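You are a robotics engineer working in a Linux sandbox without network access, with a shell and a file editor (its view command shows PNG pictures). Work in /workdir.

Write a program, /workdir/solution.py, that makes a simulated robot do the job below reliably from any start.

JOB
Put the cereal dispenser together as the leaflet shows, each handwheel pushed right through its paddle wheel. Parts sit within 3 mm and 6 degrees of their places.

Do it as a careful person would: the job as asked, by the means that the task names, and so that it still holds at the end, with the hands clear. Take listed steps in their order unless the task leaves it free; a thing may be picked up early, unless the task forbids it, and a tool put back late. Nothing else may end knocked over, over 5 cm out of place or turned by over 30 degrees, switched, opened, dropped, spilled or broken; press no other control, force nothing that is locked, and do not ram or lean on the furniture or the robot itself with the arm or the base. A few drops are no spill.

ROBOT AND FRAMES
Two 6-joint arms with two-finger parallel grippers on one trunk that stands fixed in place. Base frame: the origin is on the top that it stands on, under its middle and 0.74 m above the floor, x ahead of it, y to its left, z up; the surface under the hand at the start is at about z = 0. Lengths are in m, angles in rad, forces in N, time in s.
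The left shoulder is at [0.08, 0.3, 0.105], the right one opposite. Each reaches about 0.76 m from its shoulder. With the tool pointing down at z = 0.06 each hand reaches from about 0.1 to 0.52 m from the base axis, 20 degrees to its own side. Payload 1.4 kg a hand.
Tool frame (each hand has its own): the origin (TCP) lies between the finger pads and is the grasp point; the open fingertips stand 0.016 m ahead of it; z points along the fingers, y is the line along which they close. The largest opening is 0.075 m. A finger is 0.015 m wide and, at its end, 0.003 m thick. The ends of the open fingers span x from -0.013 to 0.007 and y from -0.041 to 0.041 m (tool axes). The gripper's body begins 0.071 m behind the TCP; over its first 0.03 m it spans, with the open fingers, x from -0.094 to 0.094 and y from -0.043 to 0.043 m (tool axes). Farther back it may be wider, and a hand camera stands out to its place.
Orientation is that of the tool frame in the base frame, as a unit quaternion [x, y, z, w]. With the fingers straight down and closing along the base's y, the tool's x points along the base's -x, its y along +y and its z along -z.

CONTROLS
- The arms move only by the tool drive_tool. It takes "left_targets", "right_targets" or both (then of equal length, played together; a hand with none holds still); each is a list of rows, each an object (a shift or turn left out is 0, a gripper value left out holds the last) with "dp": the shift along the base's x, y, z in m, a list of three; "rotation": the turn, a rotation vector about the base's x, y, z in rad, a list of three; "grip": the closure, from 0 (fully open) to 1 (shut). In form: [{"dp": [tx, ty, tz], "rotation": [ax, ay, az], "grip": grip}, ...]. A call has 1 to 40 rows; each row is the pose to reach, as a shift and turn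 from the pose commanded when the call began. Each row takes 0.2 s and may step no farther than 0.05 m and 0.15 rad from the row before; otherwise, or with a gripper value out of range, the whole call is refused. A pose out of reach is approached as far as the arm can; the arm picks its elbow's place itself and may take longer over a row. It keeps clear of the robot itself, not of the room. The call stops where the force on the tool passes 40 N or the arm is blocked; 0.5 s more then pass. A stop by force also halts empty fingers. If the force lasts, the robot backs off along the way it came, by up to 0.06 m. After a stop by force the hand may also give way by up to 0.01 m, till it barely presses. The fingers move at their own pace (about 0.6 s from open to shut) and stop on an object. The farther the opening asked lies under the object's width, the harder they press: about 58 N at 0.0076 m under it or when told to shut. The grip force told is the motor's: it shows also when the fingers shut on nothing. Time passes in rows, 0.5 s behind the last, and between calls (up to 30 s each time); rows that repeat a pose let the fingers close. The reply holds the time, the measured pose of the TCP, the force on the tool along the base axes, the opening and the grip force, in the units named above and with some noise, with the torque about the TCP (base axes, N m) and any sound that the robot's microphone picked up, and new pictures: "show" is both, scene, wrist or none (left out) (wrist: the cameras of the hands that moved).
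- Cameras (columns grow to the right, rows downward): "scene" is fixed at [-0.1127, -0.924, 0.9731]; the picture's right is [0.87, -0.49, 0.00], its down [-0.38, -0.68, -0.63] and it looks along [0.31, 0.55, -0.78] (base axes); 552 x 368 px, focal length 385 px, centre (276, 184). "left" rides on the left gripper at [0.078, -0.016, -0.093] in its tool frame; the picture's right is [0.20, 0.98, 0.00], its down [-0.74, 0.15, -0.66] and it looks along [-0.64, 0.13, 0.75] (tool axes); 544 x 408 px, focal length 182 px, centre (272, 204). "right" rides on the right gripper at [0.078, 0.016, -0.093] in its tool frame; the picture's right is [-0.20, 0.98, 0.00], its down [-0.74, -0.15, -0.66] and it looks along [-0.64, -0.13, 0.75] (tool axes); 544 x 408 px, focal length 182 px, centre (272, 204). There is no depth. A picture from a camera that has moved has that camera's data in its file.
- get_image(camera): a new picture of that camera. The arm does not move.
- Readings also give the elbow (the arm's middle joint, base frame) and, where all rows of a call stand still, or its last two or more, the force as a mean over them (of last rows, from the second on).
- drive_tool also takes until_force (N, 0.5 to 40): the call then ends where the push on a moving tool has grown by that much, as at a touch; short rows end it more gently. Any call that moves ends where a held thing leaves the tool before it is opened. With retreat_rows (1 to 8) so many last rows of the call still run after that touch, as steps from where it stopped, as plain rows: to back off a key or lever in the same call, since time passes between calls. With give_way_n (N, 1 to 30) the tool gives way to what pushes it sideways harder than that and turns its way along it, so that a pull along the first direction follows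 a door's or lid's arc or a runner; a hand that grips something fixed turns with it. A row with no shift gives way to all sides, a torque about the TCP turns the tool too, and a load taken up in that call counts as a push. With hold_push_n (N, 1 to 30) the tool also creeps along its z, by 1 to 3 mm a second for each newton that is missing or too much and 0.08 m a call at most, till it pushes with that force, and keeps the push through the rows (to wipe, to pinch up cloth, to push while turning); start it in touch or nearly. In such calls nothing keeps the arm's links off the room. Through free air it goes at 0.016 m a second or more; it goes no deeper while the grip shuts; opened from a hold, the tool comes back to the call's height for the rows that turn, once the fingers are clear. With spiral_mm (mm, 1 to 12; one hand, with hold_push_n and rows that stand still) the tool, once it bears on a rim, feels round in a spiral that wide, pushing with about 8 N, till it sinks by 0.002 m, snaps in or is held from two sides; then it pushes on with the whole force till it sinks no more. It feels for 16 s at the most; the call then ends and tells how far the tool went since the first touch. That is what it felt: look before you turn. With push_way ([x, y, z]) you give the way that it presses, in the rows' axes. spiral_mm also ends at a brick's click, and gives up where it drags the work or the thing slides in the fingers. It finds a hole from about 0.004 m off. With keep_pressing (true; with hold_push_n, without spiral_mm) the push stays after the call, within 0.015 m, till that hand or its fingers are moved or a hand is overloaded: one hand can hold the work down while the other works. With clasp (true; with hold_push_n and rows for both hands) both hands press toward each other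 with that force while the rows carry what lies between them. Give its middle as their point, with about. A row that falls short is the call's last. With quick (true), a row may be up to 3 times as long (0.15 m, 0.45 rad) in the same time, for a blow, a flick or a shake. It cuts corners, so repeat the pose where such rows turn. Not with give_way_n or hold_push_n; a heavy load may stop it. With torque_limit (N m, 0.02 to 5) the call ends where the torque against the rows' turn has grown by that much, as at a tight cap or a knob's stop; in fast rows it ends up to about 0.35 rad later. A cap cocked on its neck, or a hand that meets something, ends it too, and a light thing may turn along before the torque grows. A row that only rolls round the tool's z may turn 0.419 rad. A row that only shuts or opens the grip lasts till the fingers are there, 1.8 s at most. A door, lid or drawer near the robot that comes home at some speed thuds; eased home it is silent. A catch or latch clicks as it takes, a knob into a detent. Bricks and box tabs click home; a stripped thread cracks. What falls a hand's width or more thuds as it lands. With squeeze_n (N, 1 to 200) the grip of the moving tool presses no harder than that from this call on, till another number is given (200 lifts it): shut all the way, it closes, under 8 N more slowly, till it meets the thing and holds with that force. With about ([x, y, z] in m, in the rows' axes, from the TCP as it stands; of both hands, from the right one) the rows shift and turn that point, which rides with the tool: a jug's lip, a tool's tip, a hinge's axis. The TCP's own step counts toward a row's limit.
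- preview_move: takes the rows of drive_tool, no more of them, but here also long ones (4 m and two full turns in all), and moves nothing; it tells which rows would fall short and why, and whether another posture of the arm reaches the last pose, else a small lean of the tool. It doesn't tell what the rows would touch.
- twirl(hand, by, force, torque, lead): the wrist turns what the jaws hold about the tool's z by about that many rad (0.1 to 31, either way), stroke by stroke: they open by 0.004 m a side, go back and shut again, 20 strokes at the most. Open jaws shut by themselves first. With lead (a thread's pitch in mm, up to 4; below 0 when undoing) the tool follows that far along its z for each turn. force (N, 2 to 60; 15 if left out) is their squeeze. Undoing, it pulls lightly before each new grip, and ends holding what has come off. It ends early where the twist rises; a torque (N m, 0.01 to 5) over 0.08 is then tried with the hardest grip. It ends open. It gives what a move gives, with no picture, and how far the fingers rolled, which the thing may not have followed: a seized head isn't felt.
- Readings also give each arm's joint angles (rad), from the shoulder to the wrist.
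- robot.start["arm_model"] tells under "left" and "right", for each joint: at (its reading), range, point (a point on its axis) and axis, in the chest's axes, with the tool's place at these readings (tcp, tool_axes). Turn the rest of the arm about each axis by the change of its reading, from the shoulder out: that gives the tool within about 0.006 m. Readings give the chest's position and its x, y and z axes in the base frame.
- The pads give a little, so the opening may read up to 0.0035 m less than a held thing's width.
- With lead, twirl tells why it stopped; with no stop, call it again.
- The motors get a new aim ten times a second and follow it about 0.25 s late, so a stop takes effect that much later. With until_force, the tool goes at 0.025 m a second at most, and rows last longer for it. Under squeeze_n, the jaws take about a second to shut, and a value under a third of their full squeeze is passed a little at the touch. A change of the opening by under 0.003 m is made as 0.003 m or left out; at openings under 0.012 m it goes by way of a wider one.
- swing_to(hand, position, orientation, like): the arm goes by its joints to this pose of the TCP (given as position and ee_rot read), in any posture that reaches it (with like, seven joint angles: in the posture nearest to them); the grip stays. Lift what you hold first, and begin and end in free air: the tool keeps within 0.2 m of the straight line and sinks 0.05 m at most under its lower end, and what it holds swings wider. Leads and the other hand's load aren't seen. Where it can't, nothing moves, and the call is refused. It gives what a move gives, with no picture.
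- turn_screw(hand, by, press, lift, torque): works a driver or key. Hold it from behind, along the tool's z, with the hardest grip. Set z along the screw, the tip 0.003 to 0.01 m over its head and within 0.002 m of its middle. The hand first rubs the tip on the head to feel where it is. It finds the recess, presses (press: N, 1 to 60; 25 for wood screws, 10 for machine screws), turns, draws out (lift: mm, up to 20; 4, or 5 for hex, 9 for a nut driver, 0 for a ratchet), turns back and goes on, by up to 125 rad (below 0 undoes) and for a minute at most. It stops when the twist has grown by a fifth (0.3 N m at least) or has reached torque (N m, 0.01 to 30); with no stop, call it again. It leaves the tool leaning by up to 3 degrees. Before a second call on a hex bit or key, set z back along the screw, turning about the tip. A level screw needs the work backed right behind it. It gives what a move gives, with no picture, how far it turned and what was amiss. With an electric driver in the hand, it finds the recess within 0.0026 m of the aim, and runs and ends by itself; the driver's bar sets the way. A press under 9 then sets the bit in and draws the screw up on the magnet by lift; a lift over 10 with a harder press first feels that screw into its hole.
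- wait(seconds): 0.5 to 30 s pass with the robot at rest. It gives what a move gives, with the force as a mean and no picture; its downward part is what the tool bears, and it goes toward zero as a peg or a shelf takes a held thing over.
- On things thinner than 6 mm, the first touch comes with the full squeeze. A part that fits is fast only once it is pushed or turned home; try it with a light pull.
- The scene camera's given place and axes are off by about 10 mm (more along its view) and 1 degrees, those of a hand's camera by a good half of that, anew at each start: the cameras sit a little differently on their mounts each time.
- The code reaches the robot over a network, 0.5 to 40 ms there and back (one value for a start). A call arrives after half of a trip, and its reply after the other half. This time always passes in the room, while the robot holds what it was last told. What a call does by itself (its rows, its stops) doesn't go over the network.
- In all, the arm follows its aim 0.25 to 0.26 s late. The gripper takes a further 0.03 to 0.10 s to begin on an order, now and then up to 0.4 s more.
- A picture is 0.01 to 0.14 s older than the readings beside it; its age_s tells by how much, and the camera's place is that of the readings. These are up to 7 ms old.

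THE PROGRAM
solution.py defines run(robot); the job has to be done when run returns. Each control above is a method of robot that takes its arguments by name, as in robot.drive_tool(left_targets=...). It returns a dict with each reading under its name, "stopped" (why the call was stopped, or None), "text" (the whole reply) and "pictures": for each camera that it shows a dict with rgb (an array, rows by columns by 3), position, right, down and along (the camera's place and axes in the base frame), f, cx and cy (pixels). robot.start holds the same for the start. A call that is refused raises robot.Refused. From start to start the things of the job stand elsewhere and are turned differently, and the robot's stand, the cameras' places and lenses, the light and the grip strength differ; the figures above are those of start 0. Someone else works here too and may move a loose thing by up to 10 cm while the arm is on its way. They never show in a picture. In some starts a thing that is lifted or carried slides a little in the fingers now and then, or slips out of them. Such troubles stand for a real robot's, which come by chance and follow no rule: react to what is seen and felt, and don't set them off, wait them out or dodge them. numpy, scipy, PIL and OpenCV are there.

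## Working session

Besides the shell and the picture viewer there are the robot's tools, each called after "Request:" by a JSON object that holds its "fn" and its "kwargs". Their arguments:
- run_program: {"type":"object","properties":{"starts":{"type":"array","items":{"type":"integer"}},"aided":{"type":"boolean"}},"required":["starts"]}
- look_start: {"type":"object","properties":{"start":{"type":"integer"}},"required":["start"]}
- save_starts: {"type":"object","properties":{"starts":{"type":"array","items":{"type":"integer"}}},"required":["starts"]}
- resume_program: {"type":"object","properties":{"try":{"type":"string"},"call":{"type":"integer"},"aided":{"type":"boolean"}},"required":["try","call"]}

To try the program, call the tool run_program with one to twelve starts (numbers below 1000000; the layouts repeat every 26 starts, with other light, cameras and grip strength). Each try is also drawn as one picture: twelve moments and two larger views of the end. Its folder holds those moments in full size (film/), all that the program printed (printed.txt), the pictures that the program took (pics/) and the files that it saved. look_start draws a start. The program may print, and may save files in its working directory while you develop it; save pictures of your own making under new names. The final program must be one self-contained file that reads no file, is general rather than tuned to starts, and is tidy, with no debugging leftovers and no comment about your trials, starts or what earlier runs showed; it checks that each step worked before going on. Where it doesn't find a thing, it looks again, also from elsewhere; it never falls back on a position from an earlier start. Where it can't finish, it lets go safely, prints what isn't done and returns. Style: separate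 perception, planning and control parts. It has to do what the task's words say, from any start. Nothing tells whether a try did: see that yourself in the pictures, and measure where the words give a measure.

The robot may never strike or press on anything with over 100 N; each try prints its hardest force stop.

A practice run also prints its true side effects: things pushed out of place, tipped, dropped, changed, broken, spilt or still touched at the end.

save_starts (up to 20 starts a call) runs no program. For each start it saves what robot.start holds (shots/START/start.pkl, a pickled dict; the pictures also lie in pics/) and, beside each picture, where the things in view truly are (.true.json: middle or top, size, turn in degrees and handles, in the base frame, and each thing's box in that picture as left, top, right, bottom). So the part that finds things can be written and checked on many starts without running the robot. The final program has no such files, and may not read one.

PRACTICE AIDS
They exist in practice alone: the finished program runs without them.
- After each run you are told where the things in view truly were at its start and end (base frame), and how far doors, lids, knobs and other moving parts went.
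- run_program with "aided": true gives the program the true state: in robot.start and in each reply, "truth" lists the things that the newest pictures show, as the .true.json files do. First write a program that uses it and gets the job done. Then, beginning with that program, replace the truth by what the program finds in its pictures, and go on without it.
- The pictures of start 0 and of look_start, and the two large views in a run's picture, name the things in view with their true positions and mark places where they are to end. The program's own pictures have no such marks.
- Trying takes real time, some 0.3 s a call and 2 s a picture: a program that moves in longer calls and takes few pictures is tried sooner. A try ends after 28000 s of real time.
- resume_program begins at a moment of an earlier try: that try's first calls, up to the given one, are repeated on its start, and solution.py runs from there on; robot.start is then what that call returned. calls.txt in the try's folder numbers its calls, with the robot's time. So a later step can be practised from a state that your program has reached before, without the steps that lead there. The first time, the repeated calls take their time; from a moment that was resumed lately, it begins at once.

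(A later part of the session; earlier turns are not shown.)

Request:
{"fn": "run_program", "kwargs": {"starts": [305,309,315,317,318,319,320,321,322,323,324,325], "aided": true}}

```text
start 305: the program ran to its end; ended at 1542 s after 689 calls; force stops 0; side effects: none; picture: runs/060_start305/film.png
truly, at the start (base frame, m): dispenser stand middle [0.218, -0.192, 0.065], turned -88.0 degrees; crumb tray middle [0.272, -0.694, 0.01], turned -27.0 degrees; dispenser bridge middle [0.282, 0.272, 0.006], turned 7.0 degrees; dispenser chute middle [0.2, 0.014, 0.033], turned -97.0 degrees; paddle wheel middle [0.137, 0.1, 0.019], turned -86.0 degrees; orange handwheel middle [0.217, 0.162, 0.017], turned -90.0 degrees; cereal hopper middle [0.364, -0.02, 0.065], turned -81.0 degrees; orange hopper lid middle [0.392, 0.125, 0.016], turned -86.0 degrees; dispenser chute middle [0.248, -0.392, 0.033], turned -82.0 degrees; paddle wheel middle [0.163, -0.395, 0.019], turned -77.0 degrees; green handwheel middle [0.217, -0.562, 0.017], turned -90.0 degrees; cereal hopper middle [0.371, -0.38, 0.065], turned -107.0 degrees; green hopper lid middle [0.356, -0.518, 0.016], turned -79.0 degrees; dispenser leaflet middle [0.585, 0.17, 0.133], turned -86.0 degrees
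truly, at the end (base frame, m): dispenser stand middle [0.28, -0.128, 0.065], turned -88.0 degrees; crumb tray middle [0.28, -0.129, 0.026], turned 92.0 degrees; dispenser bridge middle [0.281, -0.128, 0.116], turned -88.0 degrees; dispenser chute middle [0.278, -0.068, 0.139], turned -87.0 degrees; paddle wheel middle [0.279, -0.068, 0.157], turned -87.0 degrees; orange handwheel middle [0.267, -0.068, 0.157], turned -93.0 degrees; cereal hopper middle [0.279, -0.068, 0.231], turned -86.0 degrees; orange hopper lid middle [0.279, -0.069, 0.305], turned -86.0 degrees; dispenser chute middle [0.282, -0.188, 0.139], turned -89.0 degrees; paddle wheel middle [0.282, -0.187, 0.157], turned -89.0 degrees; green handwheel middle [0.272, -0.188, 0.157], turned -89.0 degrees; cereal hopper middle [0.282, -0.188, 0.231], turned -88.0 degrees; green hopper lid middle [0.282, -0.187, 0.305], turned 2.0 degrees
The dispenser is put together.

start 309: the program ran to its end; ended at 1329 s after 628 calls; force stops 0; side effects: none; picture: runs/060_start309/film.png
truly, at the start (base frame, m): dispenser stand middle [0.205, -0.201, 0.065], turned -84.0 degrees; crumb tray middle [0.374, -0.677, 0.01], turned 12.0 degrees; dispenser bridge middle [0.28, 0.289, 0.006], turned -10.0 degrees; dispenser chute middle [0.236, 0.001, 0.033], turned -78.0 degrees; paddle wheel middle [0.149, -0.006, 0.019], turned -72.0 degrees; orange handwheel middle [0.217, 0.162, 0.017], turned -90.0 degrees; cereal hopper middle [0.369, -0.091, 0.065], turned -86.0 degrees; orange hopper lid middle [0.386, 0.044, 0.016], turned -117.0 degrees; dispenser chute middle [0.159, -0.402, 0.033], turned -91.0 degrees; paddle wheel middle [0.22, -0.494, 0.019], turned -113.0 degrees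; green handwheel middle [0.217, -0.562, 0.017], turned -90.0 degrees; cereal hopper middle [0.371, -0.298, 0.065], turned -102.0 degrees; green hopper lid middle [0.352, -0.45, 0.016], turned -93.0 degrees; dispenser leaflet middle [0.583, 0.108, 0.133], turned -88.0 degrees
truly, at the end (base frame, m): dispenser stand middle [0.286, -0.179, 0.065], turned -80.0 degrees; crumb tray middle [0.287, -0.178, 0.026], turned 100.0 degrees; dispenser bridge middle [0.287, -0.178, 0.116], turned 100.0 degrees; dispenser chute middle [0.276, -0.119, 0.139], turned -78.0 degrees; paddle wheel middle [0.276, -0.119, 0.157], turned -78.0 degrees; orange handwheel middle [0.265, -0.121, 0.157], turned 107.0 degrees; cereal hopper middle [0.276, -0.119, 0.231], turned -77.0 degrees; orange hopper lid middle [0.276, -0.119, 0.305], turned -77.0 degrees; dispenser chute middle [0.297, -0.237, 0.139], turned -81.0 degrees; paddle wheel middle [0.297, -0.237, 0.157], turned -81.0 degrees; green handwheel middle [0.287, -0.239, 0.157], turned -81.0 degrees; cereal hopper middle [0.297, -0.237, 0.231], turned -82.0 degrees; green hopper lid middle [0.298, -0.238, 0.305], turned -82.0 degrees
The dispenser is put together.

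start 315: the program ran to its end; ended at 1194 s after 535 calls; force stops 0; side effects: none; picture: runs/060_start315/film.png
truly, at the start (base frame, m): dispenser stand middle [0.245, -0.199, 0.065], turned -84.0 degrees; crumb tray middle [0.213, -0.707, 0.01], turned -16.0 degrees; dispenser bridge middle [0.293, 0.285, 0.006], turned -1.0 degrees; dispenser chute middle [0.171, 0.019, 0.033], turned -92.0 degrees; paddle wheel middle [0.118, 0.1, 0.019], turned -106.0 degrees; orange handwheel middle [0.217, 0.162, 0.017], turned -90.0 degrees; cereal hopper middle [0.421, -0.112, 0.065], turned -66.0 degrees; orange hopper lid middle [0.382, 0.129, 0.016], turned -81.0 degrees; dispenser chute middle [0.265, -0.412, 0.033], turned -84.0 degrees; paddle wheel middle [0.13, -0.415, 0.019], turned -66.0 degrees; green handwheel middle [0.217, -0.562, 0.017], turned -90.0 degrees; cereal hopper middle [0.399, -0.417, 0.065], turned -70.0 degrees; green hopper lid middle [0.357, -0.573, 0.016], turned -92.0 degrees; dispenser leaflet middle [0.571, 0.184, 0.133], turned -91.0 degrees
truly, at the end (base frame, m): dispenser stand middle [0.259, -0.162, 0.065], turned -81.0 degrees; crumb tray middle [0.259, -0.162, 0.026], turned 99.0 degrees; dispenser bridge middle [0.26, -0.162, 0.116], turned -81.0 degrees; dispenser chute middle [0.25, -0.103, 0.139], turned -82.0 degrees; paddle wheel middle [0.25, -0.103, 0.157], turned 98.0 degrees; orange handwheel middle [0.239, -0.104, 0.157], turned -82.0 degrees; cereal hopper middle [0.25, -0.103, 0.231], turned -82.0 degrees; orange hopper lid middle [0.25, -0.103, 0.305], turned 98.0 degrees; dispenser chute middle [0.27, -0.221, 0.139], turned -81.0 degrees; paddle wheel middle [0.269, -0.221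, 0.157], turned -81.0 degrees; green handwheel middle [0.259, -0.223, 0.157], turned -83.0 degrees; cereal hopper middle [0.27, -0.222, 0.231], turned -81.0 degrees; green hopper lid middle [0.271, -0.221, 0.305], turned 9.0 degrees
The dispenser is put together.

start 317: the program ran to its end; ended at 1085 s after 508 calls; force stops 1, the hardest at 40 N; side effects: none; picture: runs/060_start317/film.png
truly, at the start (base frame, m): dispenser stand middle [0.236, -0.309, 0.065], turned -87.0 degrees; crumb tray middle [0.203, -0.764, 0.01], turned 6.0 degrees; dispenser bridge middle [0.209, 0.175, 0.006], turned 1.0 degrees; dispenser chute middle [0.119, -0.108, 0.033], turned -125.0 degrees; paddle wheel middle [0.244, -0.086, 0.019], turned -96.0 degrees; orange handwheel middle [0.217, 0.062, 0.017], turned -90.0 degrees; cereal hopper middle [0.371, -0.084, 0.065], turned -76.0 degrees; orange hopper lid middle [0.377, 0.045, 0.016], turned -96.0 degrees; dispenser chute middle [0.101, -0.439, 0.033], turned -98.0 degrees; paddle wheel middle [0.183, -0.498, 0.019], turned -114.0 degrees; green handwheel middle [0.217, -0.662, 0.017], turned -90.0 degrees; cereal hopper middle [0.458, -0.467, 0.065], turned -66.0 degrees; green hopper lid middle [0.344, -0.624, 0.016], turned -104.0 degrees; dispenser leaflet middle [0.591, 0.028, 0.133], turned -85.0 degrees; card deck middle [0.585, 0.62, 0.01], turned -83.0 degrees
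truly, at the end (base frame, m): dispenser stand middle [0.315, -0.317, 0.065], turned -84.0 degrees; crumb tray middle [0.315, -0.316, 0.026], turned -84.0 degrees; dispenser bridge middle [0.316, -0.317, 0.116], turned -84.0 degrees; dispenser chute middle [0.322, -0.377, 0.139], turned 98.0 degrees; paddle wheel middle [0.322, -0.377, 0.157], turned -82.0 degrees; orange handwheel middle [0.299, -0.259, 0.157], turned -88.0 degrees; cereal hopper middle [0.31, -0.257, 0.231], turned -82.0 degrees; orange hopper lid middle [0.31, -0.256, 0.305], turned -172.0 degrees; dispenser chute middle [0.31, -0.257, 0.139], turned 98.0 degrees; paddle wheel middle [0.31, -0.257, 0.157], turned -82.0 degrees; green handwheel middle [0.312, -0.378, 0.157], turned -82.0 degrees; cereal hopper middle [0.323, -0.377, 0.231], turned -82.0 degrees; green hopper lid middle [0.323, -0.376, 0.305], turned -82.0 degrees
The dispenser is put together.

start 318: the program ran to its end; ended at 983 s after 466 calls; force stops 0; side effects: none; picture: runs/060_start318/film.png
truly, at the start (base frame, m): dispenser stand middle [0.269, -0.302, 0.065], turned -99.0 degrees; crumb tray middle [0.278, -0.786, 0.01], turned -23.0 degrees; dispenser bridge middle [0.252, 0.188, 0.006], turned -10.0 degrees; dispenser chute middle [0.155, -0.1, 0.033], turned -77.0 degrees; paddle wheel middle [0.147, -0.007, 0.019], turned -87.0 degrees; orange handwheel middle [0.217, 0.062, 0.017], turned -90.0 degrees; cereal hopper middle [0.321, -0.075, 0.065], turned -87.0 degrees; orange hopper lid middle [0.349, 0.054, 0.016], turned -95.0 degrees; dispenser chute middle [0.147, -0.534, 0.033], turned -90.0 degrees; paddle wheel middle [0.117, -0.611, 0.019], turned -75.0 degrees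; green handwheel middle [0.217, -0.662, 0.017], turned -90.0 degrees; cereal hopper middle [0.426, -0.489, 0.065], turned -85.0 degrees; green hopper lid middle [0.352, -0.635, 0.016], turned -80.0 degrees; dispenser leaflet middle [0.602, -0.021, 0.133], turned -89.0 degrees; card deck middle [0.585, 0.62, 0.01], turned -83.0 degrees
truly, at the end (base frame, m): dispenser stand middle [0.323, -0.276, 0.065], turned -96.0 degrees; crumb tray middle [0.323, -0.276, 0.026], turned 84.0 degrees; dispenser bridge middle [0.324, -0.277, 0.116], turned 84.0 degrees; dispenser chute middle [0.33, -0.217, 0.139], turned -96.0 degrees; paddle wheel middle [0.331, -0.217, 0.157], turned -96.0 degrees; orange handwheel middle [0.318, -0.216, 0.157], turned -101.0 degrees; cereal hopper middle [0.331, -0.218, 0.231], turned -96.0 degrees; orange hopper lid middle [0.331, -0.217, 0.305], turned -96.0 degrees; dispenser chute middle [0.318, -0.337, 0.139], turned -94.0 degrees; paddle wheel middle [0.317, -0.337, 0.157], turned 86.0 degrees; green handwheel middle [0.307, -0.336, 0.157], turned -94.0 degrees; cereal hopper middle [0.317, -0.337, 0.231], turned -94.0 degrees; green hopper lid middle [0.318, -0.337, 0.305], turned -94.0 degrees
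The dispenser is put together.

start 319: the program ran to its end; ended at 1289 s after 581 calls; force stops 0; side effects: none; picture: runs/060_start319/film.png
truly, at the start (base frame, m): dispenser stand middle [0.191, -0.196, 0.065], turned -91.0 degrees; crumb tray middle [0.187, -0.698, 0.01], turned 2.0 degrees; dispenser bridge middle [0.268, 0.281, 0.006], turned 11.0 degrees; dispenser chute middle [0.189, 0.002, 0.033], turned -92.0 degrees; paddle wheel middle [0.219, 0.085, 0.019], turned -77.0 degrees; orange handwheel middle [0.217, 0.162, 0.017], turned -90.0 degrees; cereal hopper middle [0.387, -0.031, 0.065], turned -76.0 degrees; orange hopper lid middle [0.345, 0.121, 0.016], turned -116.0 degrees; dispenser chute middle [0.222, -0.387, 0.033], turned -87.0 degrees; paddle wheel middle [0.332, -0.417, 0.019], turned -79.0 degrees; green handwheel middle [0.217, -0.562, 0.017], turned -90.0 degrees; cereal hopper middle [0.325, -0.318, 0.065], turned -94.0 degrees; green hopper lid middle [0.442, -0.537, 0.016], turned -83.0 degrees; dispenser leaflet middle [0.582, 0.134, 0.133], turned -94.0 degrees
truly, at the end (base frame, m): dispenser stand middle [0.285, -0.175, 0.065], turned -90.0 degrees; crumb tray middle [0.285, -0.176, 0.026], turned 90.0 degrees; dispenser bridge middle [0.285, -0.176, 0.116], turned -90.0 degrees; dispenser chute middle [0.285, -0.116, 0.139], turned -88.0 degrees; paddle wheel middle [0.284, -0.116, 0.157], turned 91.0 degrees; orange handwheel middle [0.274, -0.116, 0.157], turned 97.0 degrees; cereal hopper middle [0.285, -0.116, 0.231], turned -88.0 degrees; orange hopper lid middle [0.286, -0.116, 0.305], turned -177.0 degrees; dispenser chute middle [0.285, -0.236, 0.139], turned -88.0 degrees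; paddle wheel middle [0.286, -0.236, 0.157], turned -88.0 degrees; green handwheel middle [0.275, -0.236, 0.157], turned -89.0 degrees; cereal hopper middle [0.286, -0.236, 0.231], turned -87.0 degrees; green hopper lid middle [0.286, -0.236, 0.305], turned -87.0 degrees
The dispenser is put together.

start 320: the program ran to its end; ended at 1065 s after 526 calls; force stops 0; side effects: none; picture: runs/060_start320/film.png
truly, at the start (base frame, m): dispenser stand middle [0.225, -0.204, 0.065], turned -80.0 degrees; crumb tray middle [0.18, -0.703, 0.01], turned 20.0 degrees; dispenser bridge middle [0.275, 0.309, 0.006], turned 0.0 degrees; dispenser chute middle [0.155, 0.004, 0.033], turned -85.0 degrees; paddle wheel middle [0.215, 0.094, 0.019], turned -67.0 degrees; orange handwheel middle [0.217, 0.162, 0.017], turned -90.0 degrees; cereal hopper middle [0.327, 0.021, 0.065], turned -87.0 degrees; orange hopper lid middle [0.391, 0.161, 0.016], turned -86.0 degrees; dispenser chute middle [0.25, -0.412, 0.033], turned -81.0 degrees; paddle wheel middle [0.15, -0.454, 0.019], turned -109.0 degrees; green handwheel middle [0.217, -0.562, 0.017], turned -90.0 degrees; cereal hopper middle [0.442, -0.292, 0.065], turned -96.0 degrees; green hopper lid middle [0.379, -0.55, 0.016], turned -71.0 degrees; dispenser leaflet middle [0.589, 0.156, 0.133], turned -96.0 degrees
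truly, at the end (base frame, m): dispenser stand middle [0.314, -0.207, 0.065], turned -83.0 degrees; crumb tray middle [0.314, -0.207, 0.026], turned -83.0 degrees; dispenser bridge middle [0.314, -0.207, 0.116], turned 97.0 degrees; dispenser chute middle [0.307, -0.148, 0.139], turned 97.0 degrees; paddle wheel middle [0.307, -0.148, 0.157], turned -83.0 degrees; orange handwheel middle [0.296, -0.149, 0.157], turned 101.0 degrees; cereal hopper middle [0.307, -0.148, 0.231], turned -83.0 degrees; orange hopper lid middle [0.307, -0.147, 0.305], turned -83.0 degrees; dispenser chute middle [0.322, -0.267, 0.139], turned -83.0 degrees; paddle wheel middle [0.321, -0.266, 0.157], turned -83.0 degrees; green handwheel middle [0.311, -0.268, 0.157], turned -83.0 degrees; cereal hopper middle [0.321, -0.267, 0.231], turned -83.0 degrees; green hopper lid middle [0.321, -0.266, 0.305], turned 7.0 degrees
The dispenser is put together.

start 321: the program ran to its end; ended at 1107 s after 445 calls; force stops 0; side effects: none; picture: runs/060_start321/film.png
truly, at the start (base frame, m): dispenser stand middle [0.276, -0.305, 0.065], turned -83.0 degrees; crumb tray middle [0.268, -0.764, 0.01], turned -4.0 degrees; dispenser bridge middle [0.261, 0.179, 0.006], turned -10.0 degrees; dispenser chute middle [0.126, -0.081, 0.033], turned -122.0 degrees; paddle wheel middle [0.243, -0.068, 0.019], turned -78.0 degrees; orange handwheel middle [0.217, 0.062, 0.017], turned -90.0 degrees; cereal hopper middle [0.338, -0.093, 0.065], turned -89.0 degrees; orange hopper lid middle [0.342, 0.032, 0.016], turned -90.0 degrees; dispenser chute middle [0.123, -0.519, 0.033], turned -70.0 degrees; paddle wheel middle [0.129, -0.612, 0.019], turned -95.0 degrees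; green handwheel middle [0.217, -0.662, 0.017], turned -90.0 degrees; cereal hopper middle [0.325, -0.515, 0.065], turned -90.0 degrees; green hopper lid middle [0.326, -0.645, 0.016], turned -88.0 degrees; dispenser leaflet middle [0.601, 0.101, 0.133], turned -91.0 degrees; card deck middle [0.585, 0.62, 0.01], turned -83.0 degrees
truly, at the end (base frame, m): dispenser stand middle [0.335, -0.346, 0.065], turned -82.0 degrees; crumb tray middle [0.336, -0.349, 0.029], turned -81.0 degrees; dispenser bridge middle [0.391, -0.566, 0.006], turned 10.0 degrees; dispenser chute middle [0.126, -0.081, 0.033], turned -122.0 degrees; paddle wheel middle [0.243, -0.068, 0.019], turned -78.0 degrees; orange handwheel middle [0.217, 0.062, 0.017], turned -90.0 degrees; cereal hopper middle [0.338, -0.093, 0.065], turned -89.0 degrees; orange hopper lid middle [0.342, 0.032, 0.016], turned -90.0 degrees; dispenser chute middle [0.123, -0.519, 0.033], turned -70.0 degrees; paddle wheel middle [0.129, -0.612, 0.019], turned -95.0 degrees; green handwheel middle [0.217, -0.662, 0.017], turned -90.0 degrees; cereal hopper middle [0.085, -0.714, 0.065], turned 179.0 degrees; green hopper lid middle [0.222, -0.799, 0.016], turned -136.0 degrees
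Not done, or not in its place: tray, bridge, chute, chute, paddle wheel, paddle wheel, orange handwheel, green handwheel, hopper, hopper, orange lid, green lid.

start 322: the program ran to its end; ended at 1125 s after 531 calls; force stops 0; side effects: none; picture: runs/060_start322/film.png
truly, at the start (base frame, m): dispenser stand middle [0.281, -0.296, 0.065], turned -99.0 degrees; crumb tray middle [0.199, -0.778, 0.01], turned 1.0 degrees; dispenser bridge middle [0.236, 0.173, 0.006], turned -8.0 degrees; dispenser chute middle [0.205, -0.094, 0.033], turned -95.0 degrees; paddle wheel middle [0.174, -0.014, 0.019], turned -92.0 degrees; orange handwheel middle [0.217, 0.062, 0.017], turned -90.0 degrees; cereal hopper middle [0.332, -0.08, 0.065], turned -87.0 degrees; orange hopper lid middle [0.347, 0.04, 0.016], turned -86.0 degrees; dispenser chute middle [0.112, -0.474, 0.033], turned -74.0 degrees; paddle wheel middle [0.156, -0.579, 0.019], turned -93.0 degrees; green handwheel middle [0.217, -0.662, 0.017], turned -90.0 degrees; cereal hopper middle [0.347, -0.515, 0.065], turned -90.0 degrees; green hopper lid middle [0.361, -0.64, 0.016], turned -96.0 degrees; dispenser leaflet middle [0.586, 0.094, 0.133], turned -93.0 degrees; card deck middle [0.585, 0.62, 0.01], turned -83.0 degrees
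truly, at the end (base frame, m): dispenser stand middle [0.304, -0.296, 0.065], turned -92.0 degrees; crumb tray middle [0.304, -0.296, 0.026], turned 88.0 degrees; dispenser bridge middle [0.304, -0.297, 0.116], turned 88.0 degrees; dispenser chute middle [0.306, -0.237, 0.139], turned -92.0 degrees; paddle wheel middle [0.305, -0.237, 0.157], turned -92.0 degrees; orange handwheel middle [0.295, -0.236, 0.157], turned -108.0 degrees; cereal hopper middle [0.305, -0.237, 0.231], turned 178.0 degrees; orange hopper lid middle [0.306, -0.238, 0.305], turned -92.0 degrees; dispenser chute middle [0.303, -0.357, 0.139], turned 88.0 degrees; green handwheel middle [0.292, -0.357, 0.157], turned -93.0 degrees; cereal hopper middle [0.303, -0.357, 0.231], turned -92.0 degrees; green hopper lid middle [0.302, -0.356, 0.305], turned -92.0 degrees
The dispenser is put together.

start 323: the program ran to its end; ended at 935 s after 448 calls; force stops 0; side effects: none; picture: runs/060_start323/film.png
truly, at the start (base frame, m): dispenser stand middle [0.212, -0.204, 0.065], turned -95.0 degrees; crumb tray middle [0.162, -0.656, 0.01], turned -2.0 degrees; dispenser bridge middle [0.286, 0.292, 0.006], turned -21.0 degrees; dispenser chute middle [0.166, -0.004, 0.033], turned -111.0 degrees; orange handwheel middle [0.217, 0.162, 0.017], turned -90.0 degrees; cereal hopper middle [0.414, -0.05, 0.065], turned -89.0 degrees; orange hopper lid middle [0.381, 0.12, 0.016], turned -116.0 degrees; dispenser chute middle [0.123, -0.422, 0.033], turned -109.0 degrees; paddle wheel middle [0.219, -0.49, 0.019], turned -93.0 degrees; green handwheel middle [0.217, -0.562, 0.017], turned -90.0 degrees; cereal hopper middle [0.437, -0.297, 0.065], turned -84.0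 degrees; green hopper lid middle [0.342, -0.445, 0.016], turned -57.0 degrees; dispenser leaflet middle [0.588, 0.128, 0.133], turned -89.0 degrees
truly, at the end (base frame, m): dispenser stand middle [0.219, -0.206, 0.065], turned -93.0 degrees; crumb tray middle [0.219, -0.207, 0.026], turned 87.0 degrees; dispenser bridge middle [0.22, -0.206, 0.116], turned -93.0 degrees; dispenser chute middle [0.223, -0.145, 0.139], turned -93.0 degrees; paddle wheel middle [0.223, -0.146, 0.157], turned -93.0 degrees; orange handwheel middle [0.213, -0.145, 0.157], turned -103.0 degrees; cereal hopper middle [0.412, -0.592, 0.065], turned -138.0 degrees; orange hopper lid middle [0.381, 0.12, 0.016], turned -116.0 degrees; dispenser chute middle [0.217, -0.266, 0.139], turned -93.0 degrees; paddle wheel middle [0.217, -0.266, 0.157], turned -93.0 degrees; green handwheel middle [0.217, -0.562, 0.017], turned -90.0 degrees; cereal hopper middle [0.351, -0.75, 0.065], turned -137.0 degrees; green hopper lid middle [0.342, -0.445, 0.016], turned -57.0 degrees
Not done, or not in its place: green handwheel, hopper, hopper, orange lid, green lid.

start 324: the program ran to its end; ended at 1492 s after 676 calls; force stops 0; side effects: none; picture: runs/060_start324/film.png
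truly, at the start (base frame, m): dispenser stand middle [0.275, -0.195, 0.065], turned -81.0 degrees; crumb tray middle [0.16, -0.705, 0.01], turned -32.0 degrees; dispenser bridge middle [0.297, 0.307, 0.006], turned 11.0 degrees; dispenser chute middle [0.2, 0.01, 0.033], turned -92.0 degrees; paddle wheel middle [0.102, 0.061, 0.019], turned -82.0 degrees; orange handwheel middle [0.217, 0.162, 0.017], turned -90.0 degrees; cereal hopper middle [0.325, 0.015, 0.065], turned -90.0 degrees; orange hopper lid middle [0.348, 0.152, 0.016], turned -108.0 degrees; dispenser chute middle [0.138, -0.383, 0.033], turned -76.0 degrees; paddle wheel middle [0.161, -0.467, 0.019], turned -95.0 degrees; green handwheel middle [0.217, -0.562, 0.017], turned -90.0 degrees; cereal hopper middle [0.325, -0.418, 0.065], turned -95.0 degrees; green hopper lid middle [0.361, -0.536, 0.016], turned -94.0 degrees; dispenser leaflet middle [0.599, 0.146, 0.133], turned -87.0 degrees
truly, at the end (base frame, m): dispenser stand middle [0.315, -0.214, 0.065], turned -85.0 degrees; crumb tray middle [0.315, -0.214, 0.026], turned 96.0 degrees; dispenser bridge middle [0.316, -0.215, 0.116], turned -85.0 degrees; dispenser chute middle [0.31, -0.155, 0.139], turned -84.0 degrees; paddle wheel middle [0.31, -0.154, 0.157], turned 96.0 degrees; orange handwheel middle [0.299, -0.156, 0.157], turned -90.0 degrees; cereal hopper middle [0.309, -0.154, 0.231], turned -84.0 degrees; orange hopper lid middle [0.309, -0.154, 0.305], turned -174.0 degrees; dispenser chute middle [0.32, -0.274, 0.139], turned -85.0 degrees; paddle wheel middle [0.32, -0.274, 0.157], turned -85.0 degrees; green handwheel middle [0.309, -0.275, 0.157], turned -85.0 degrees; cereal hopper middle [0.32, -0.274, 0.231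], turned -84.0 degrees; green hopper lid middle [0.319, -0.273, 0.305], turned -84.0 degrees
The dispenser is put together.

start 325: the program ran to its end; ended at 1710 s after 768 calls; force stops 0; side effects: none; picture: runs/060_start325/film.png
truly, at the start (base frame, m): dispenser stand middle [0.272, -0.201, 0.065], turned -77.0 degrees; crumb tray middle [0.195, -0.693, 0.01], turned 15.0 degrees; dispenser bridge middle [0.312, 0.284, 0.006], turned 0.0 degrees; dispenser chute middle [0.192, -0.001, 0.033], turned -91.0 degrees; paddle wheel middle [0.114, 0.021, 0.019], turned -63.0 degrees; orange handwheel middle [0.217, 0.162, 0.017], turned -90.0 degrees; cereal hopper middle [0.33, 0.021, 0.065], turned -99.0 degrees; orange hopper lid middle [0.337, 0.154, 0.016], turned -98.0 degrees; dispenser chute middle [0.167, -0.409, 0.033], turned -102.0 degrees; paddle wheel middle [0.192, -0.501, 0.019], turned -101.0 degrees; green handwheel middle [0.217, -0.562, 0.017], turned -90.0 degrees; cereal hopper middle [0.334, -0.431, 0.065], turned -90.0 degrees; green hopper lid middle [0.406, -0.557, 0.016], turned -110.0 degrees; dispenser leaflet middle [0.599, 0.208, 0.133], turned -87.0 degrees
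truly, at the end (base frame, m): dispenser stand middle [0.307, -0.195, 0.065], turned -85.0 degrees; crumb tray middle [0.307, -0.195, 0.029], turned 96.0 degrees; dispenser bridge middle [0.308, -0.195, 0.116], turned -85.0 degrees; dispenser chute middle [0.314, -0.254, 0.139], turned -85.0 degrees; paddle wheel middle [0.303, -0.135, 0.157], turned -86.0 degrees; orange handwheel middle [0.292, -0.136, 0.157], turned -87.0 degrees; cereal hopper middle [0.302, -0.136, 0.231], turned -85.0 degrees; orange hopper lid middle [0.301, -0.136, 0.305], turned -85.0 degrees; dispenser chute middle [0.302, -0.135, 0.139], turned 94.0 degrees; paddle wheel middle [0.313, -0.254, 0.157], turned -85.0 degrees; green handwheel middle [0.303, -0.255, 0.157], turned -86.0 degrees; cereal hopper middle [0.314, -0.254, 0.231], turned -85.0 degrees; green hopper lid middle [0.313, -0.255, 0.305], turned -85.0 degrees
The dispenser is put together.
```

```bash
cd /workdir; for s in 305 309 315 317 318 319 320 321 322 323 324 325; do tools/sm 060_start$s 2>&1 | cut -c1-260; done | head -150
```

```text
== 060_start305 689  1542 
 ho>R ch>L st>R 
  !57 the stand has moved
  !92 the tray does not sit right
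  trR brL chL chR pwR pwR ohL gh>R ghR hoR hoR 
  !475 the hopper does not go in x3
  ho>R hoR olL glR FIN
  END tr1.0 br1.0 ch0.1 ch0.1 pawh1.1 pawh1.0 orha0.8 grha0.3 ho1.1 ho0.1 orli1.5 grli1.0
The dispenser is put together.
== 060_start309 628  1329 
 ho>R ho>R st>R trR br>L 
  !133 the left arm stopped in row 7 (left hand): the held thing left the tool; the commanded pose is now t
  br>L brR chL chR pw>R pwR pwR ohL gh>R ghR ho>R hoR hoR olR glR FIN
  END tr1.4 br1.4 ch1.0 ch1.3 pawh1.0 pawh1.3 orha0.9 grha1.1 ho1.0 ho1.3 orli1.0 grli1.6
The dispenser is put together.
== 060_start315 535  1193 
 ho>R st>R trR br>L brR chL chR pwR pwR ohL gh>R ghR hoR hoR ol>L olR glR FIN
  END tr0.0 br1.0 ch0.4 ch1.6 pawh0.4 pawh0.6 orha0.6 grha0.7 ho0.4 ho1.8 orli0.4 grli2.6
The dispenser is put together.
== 060_start317 508  1084 
 br>L ch>R st>R trR 
  !132 the right arm stopped in row 19 (right hand): the force on the tool passed its limit at 40 N (the re
  trR brR chR chR pwR pwR ohL ghR hoR hoR olR glR FIN
  END tr1.0 br1.0 ch1.3 ch0.8 pawh1.3 pawh0.8 orha0.7 grha0.9 ho1.3 ho1.8 orli1.8 grli1.9
The dispenser is put together.
== 060_start318 466   982 
 st>R trR br>L brR chR chR pw>R pwR pwR ohL ghR hoR hoR 
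  !355 the hopper has moved
  hoR olR glR FIN
  END tr0.0 br1.4 ch1.0 ch1.8 pawh1.9 pawh1.4 orha1.3 grha1.4 ho2.4 ho1.4 orli1.9 grli1.8
The dispenser is put together.
== 060_start319 581  1289 
 ho>R ho>R st>R trR ol>R br>L brR chR chR pw>L pwR pwR oh>L ohL gh>R ghR hoR hoR olR glR FIN
  END tr1.0 br1.0 ch1.0 ch1.0 pawh1.4 pawh1.4 orha1.3 grha1.0 ho1.0 ho1.4 orli1.4 grli1.4
The dispenser is put together.
== 060_start320 526  1064 
 ho>R st>R 
  !58 the right arm stopped in row 3 (right hand): the arm was blocked; the commanded pose is now the meas
  st>R trR ch>R br>L brR chR chR pwR pwR ohL ghR hoR hoR olR glR FIN
  END tr0.0 br0.0 ch0.6 ch0.8 pawh0.6 pawh0.6 orha0.6 grha0.3 ho0.6 ho0.6 orli0.6 grli0.6
The dispenser is put together.
== 060_start321 445  1106 
 ho>R st>R trR 
  !119 the tray does not sit right
  !133 the tray has slipped out of the fingers
  gl>R br>R tr>L 
  !364 the tray does not show from above
  !441 the hands find no way to put the tray in
  END tr4.4/9.00 br252.3/9.00 ch306.2/9.00 ch269.6/9.00 pawh271.7/9.00 pawh328.1/9.00 orha389.9/9.00 grha313.4/9.00 ho255.3/9.00 ho435.3/9.00 orli430.4/9.00 grli503.2/9.00
Not done, or not in its place: tray, bridge, chute, chute, paddle wheel, paddle wheel, orange handwheel, green handwheel, hopper, hopper, orange lid, green lid.
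== 060_start322 531  1125 
 br>L st>R trR 
  !92 the tray does not sit right
  trR brR chR chR pw>R pwR pwR ohL ghR hoR hoR olR glR FIN
  END tr0.0 br1.0 ch1.0 ch1.5 pawh1.5 pawh2.3 orha1.0 grha1.4 ho1.5 ho1.5 orli2.0 grli0.1
The dispenser is put together.
== 060_start323 448   935 
 ho>R ho>R st>R st>R st>R st>R trR 
  !176 the tray does not sit right
  trR br>L 
  !209 the bridge is not where it was
  br>L brR chL ch>R chR pwR pwR ohL 
  !444 the hands find no way to put the green handwheel in
  END tr1.0 br1.0 ch1.4 ch1.1 pawh0.9 pawh1.1 orha1.2 grha328.2/9.00 ho512.3/9.00 ho529.3/9.00 orli423.7/9.00 grli362.6/9.00
Not done, or not in its place: green handwheel, hopper, hopper, orange lid, green lid.
== 060_start324 676  1492 
 ch>R st>L trR ch>R ho>R br>L brR chR chR pwR pwR ohL 
  !400 the orange handwheel does not go in
  ohL ghR hoR hoR olR glR FIN
  END tr0.0 br1.4 ch0.8 ch0.3 pawh0.3 pawh0.3 orha1.1 grha1.1 ho0.8 ho0.3 orli0.8 grli1.5
The dispenser is put together.
== 060_start325 768  1709 
 br>L st>R 
  !170 the right arm stopped in row 3 (right hand): the arm was blocked; the commanded pose is now the meas
  st>R trR brR chR chR pw>R pwR pwR ohL 
  !496 the orange handwheel does not go in
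  ohL ghR hoR hoR olR glR 
  !671 the right arm stopped in row 7 (right hand): the held thing left the tool; the commanded pose is now
  glR FIN
  END tr3.0/1.84 br1.0 ch0.3 ch1.9 pawh1.2 pawh1.1 orha0.4 grha1.2 ho0.8 ho1.9 orli1.1 grli0.8
The dispenser is put together.
```

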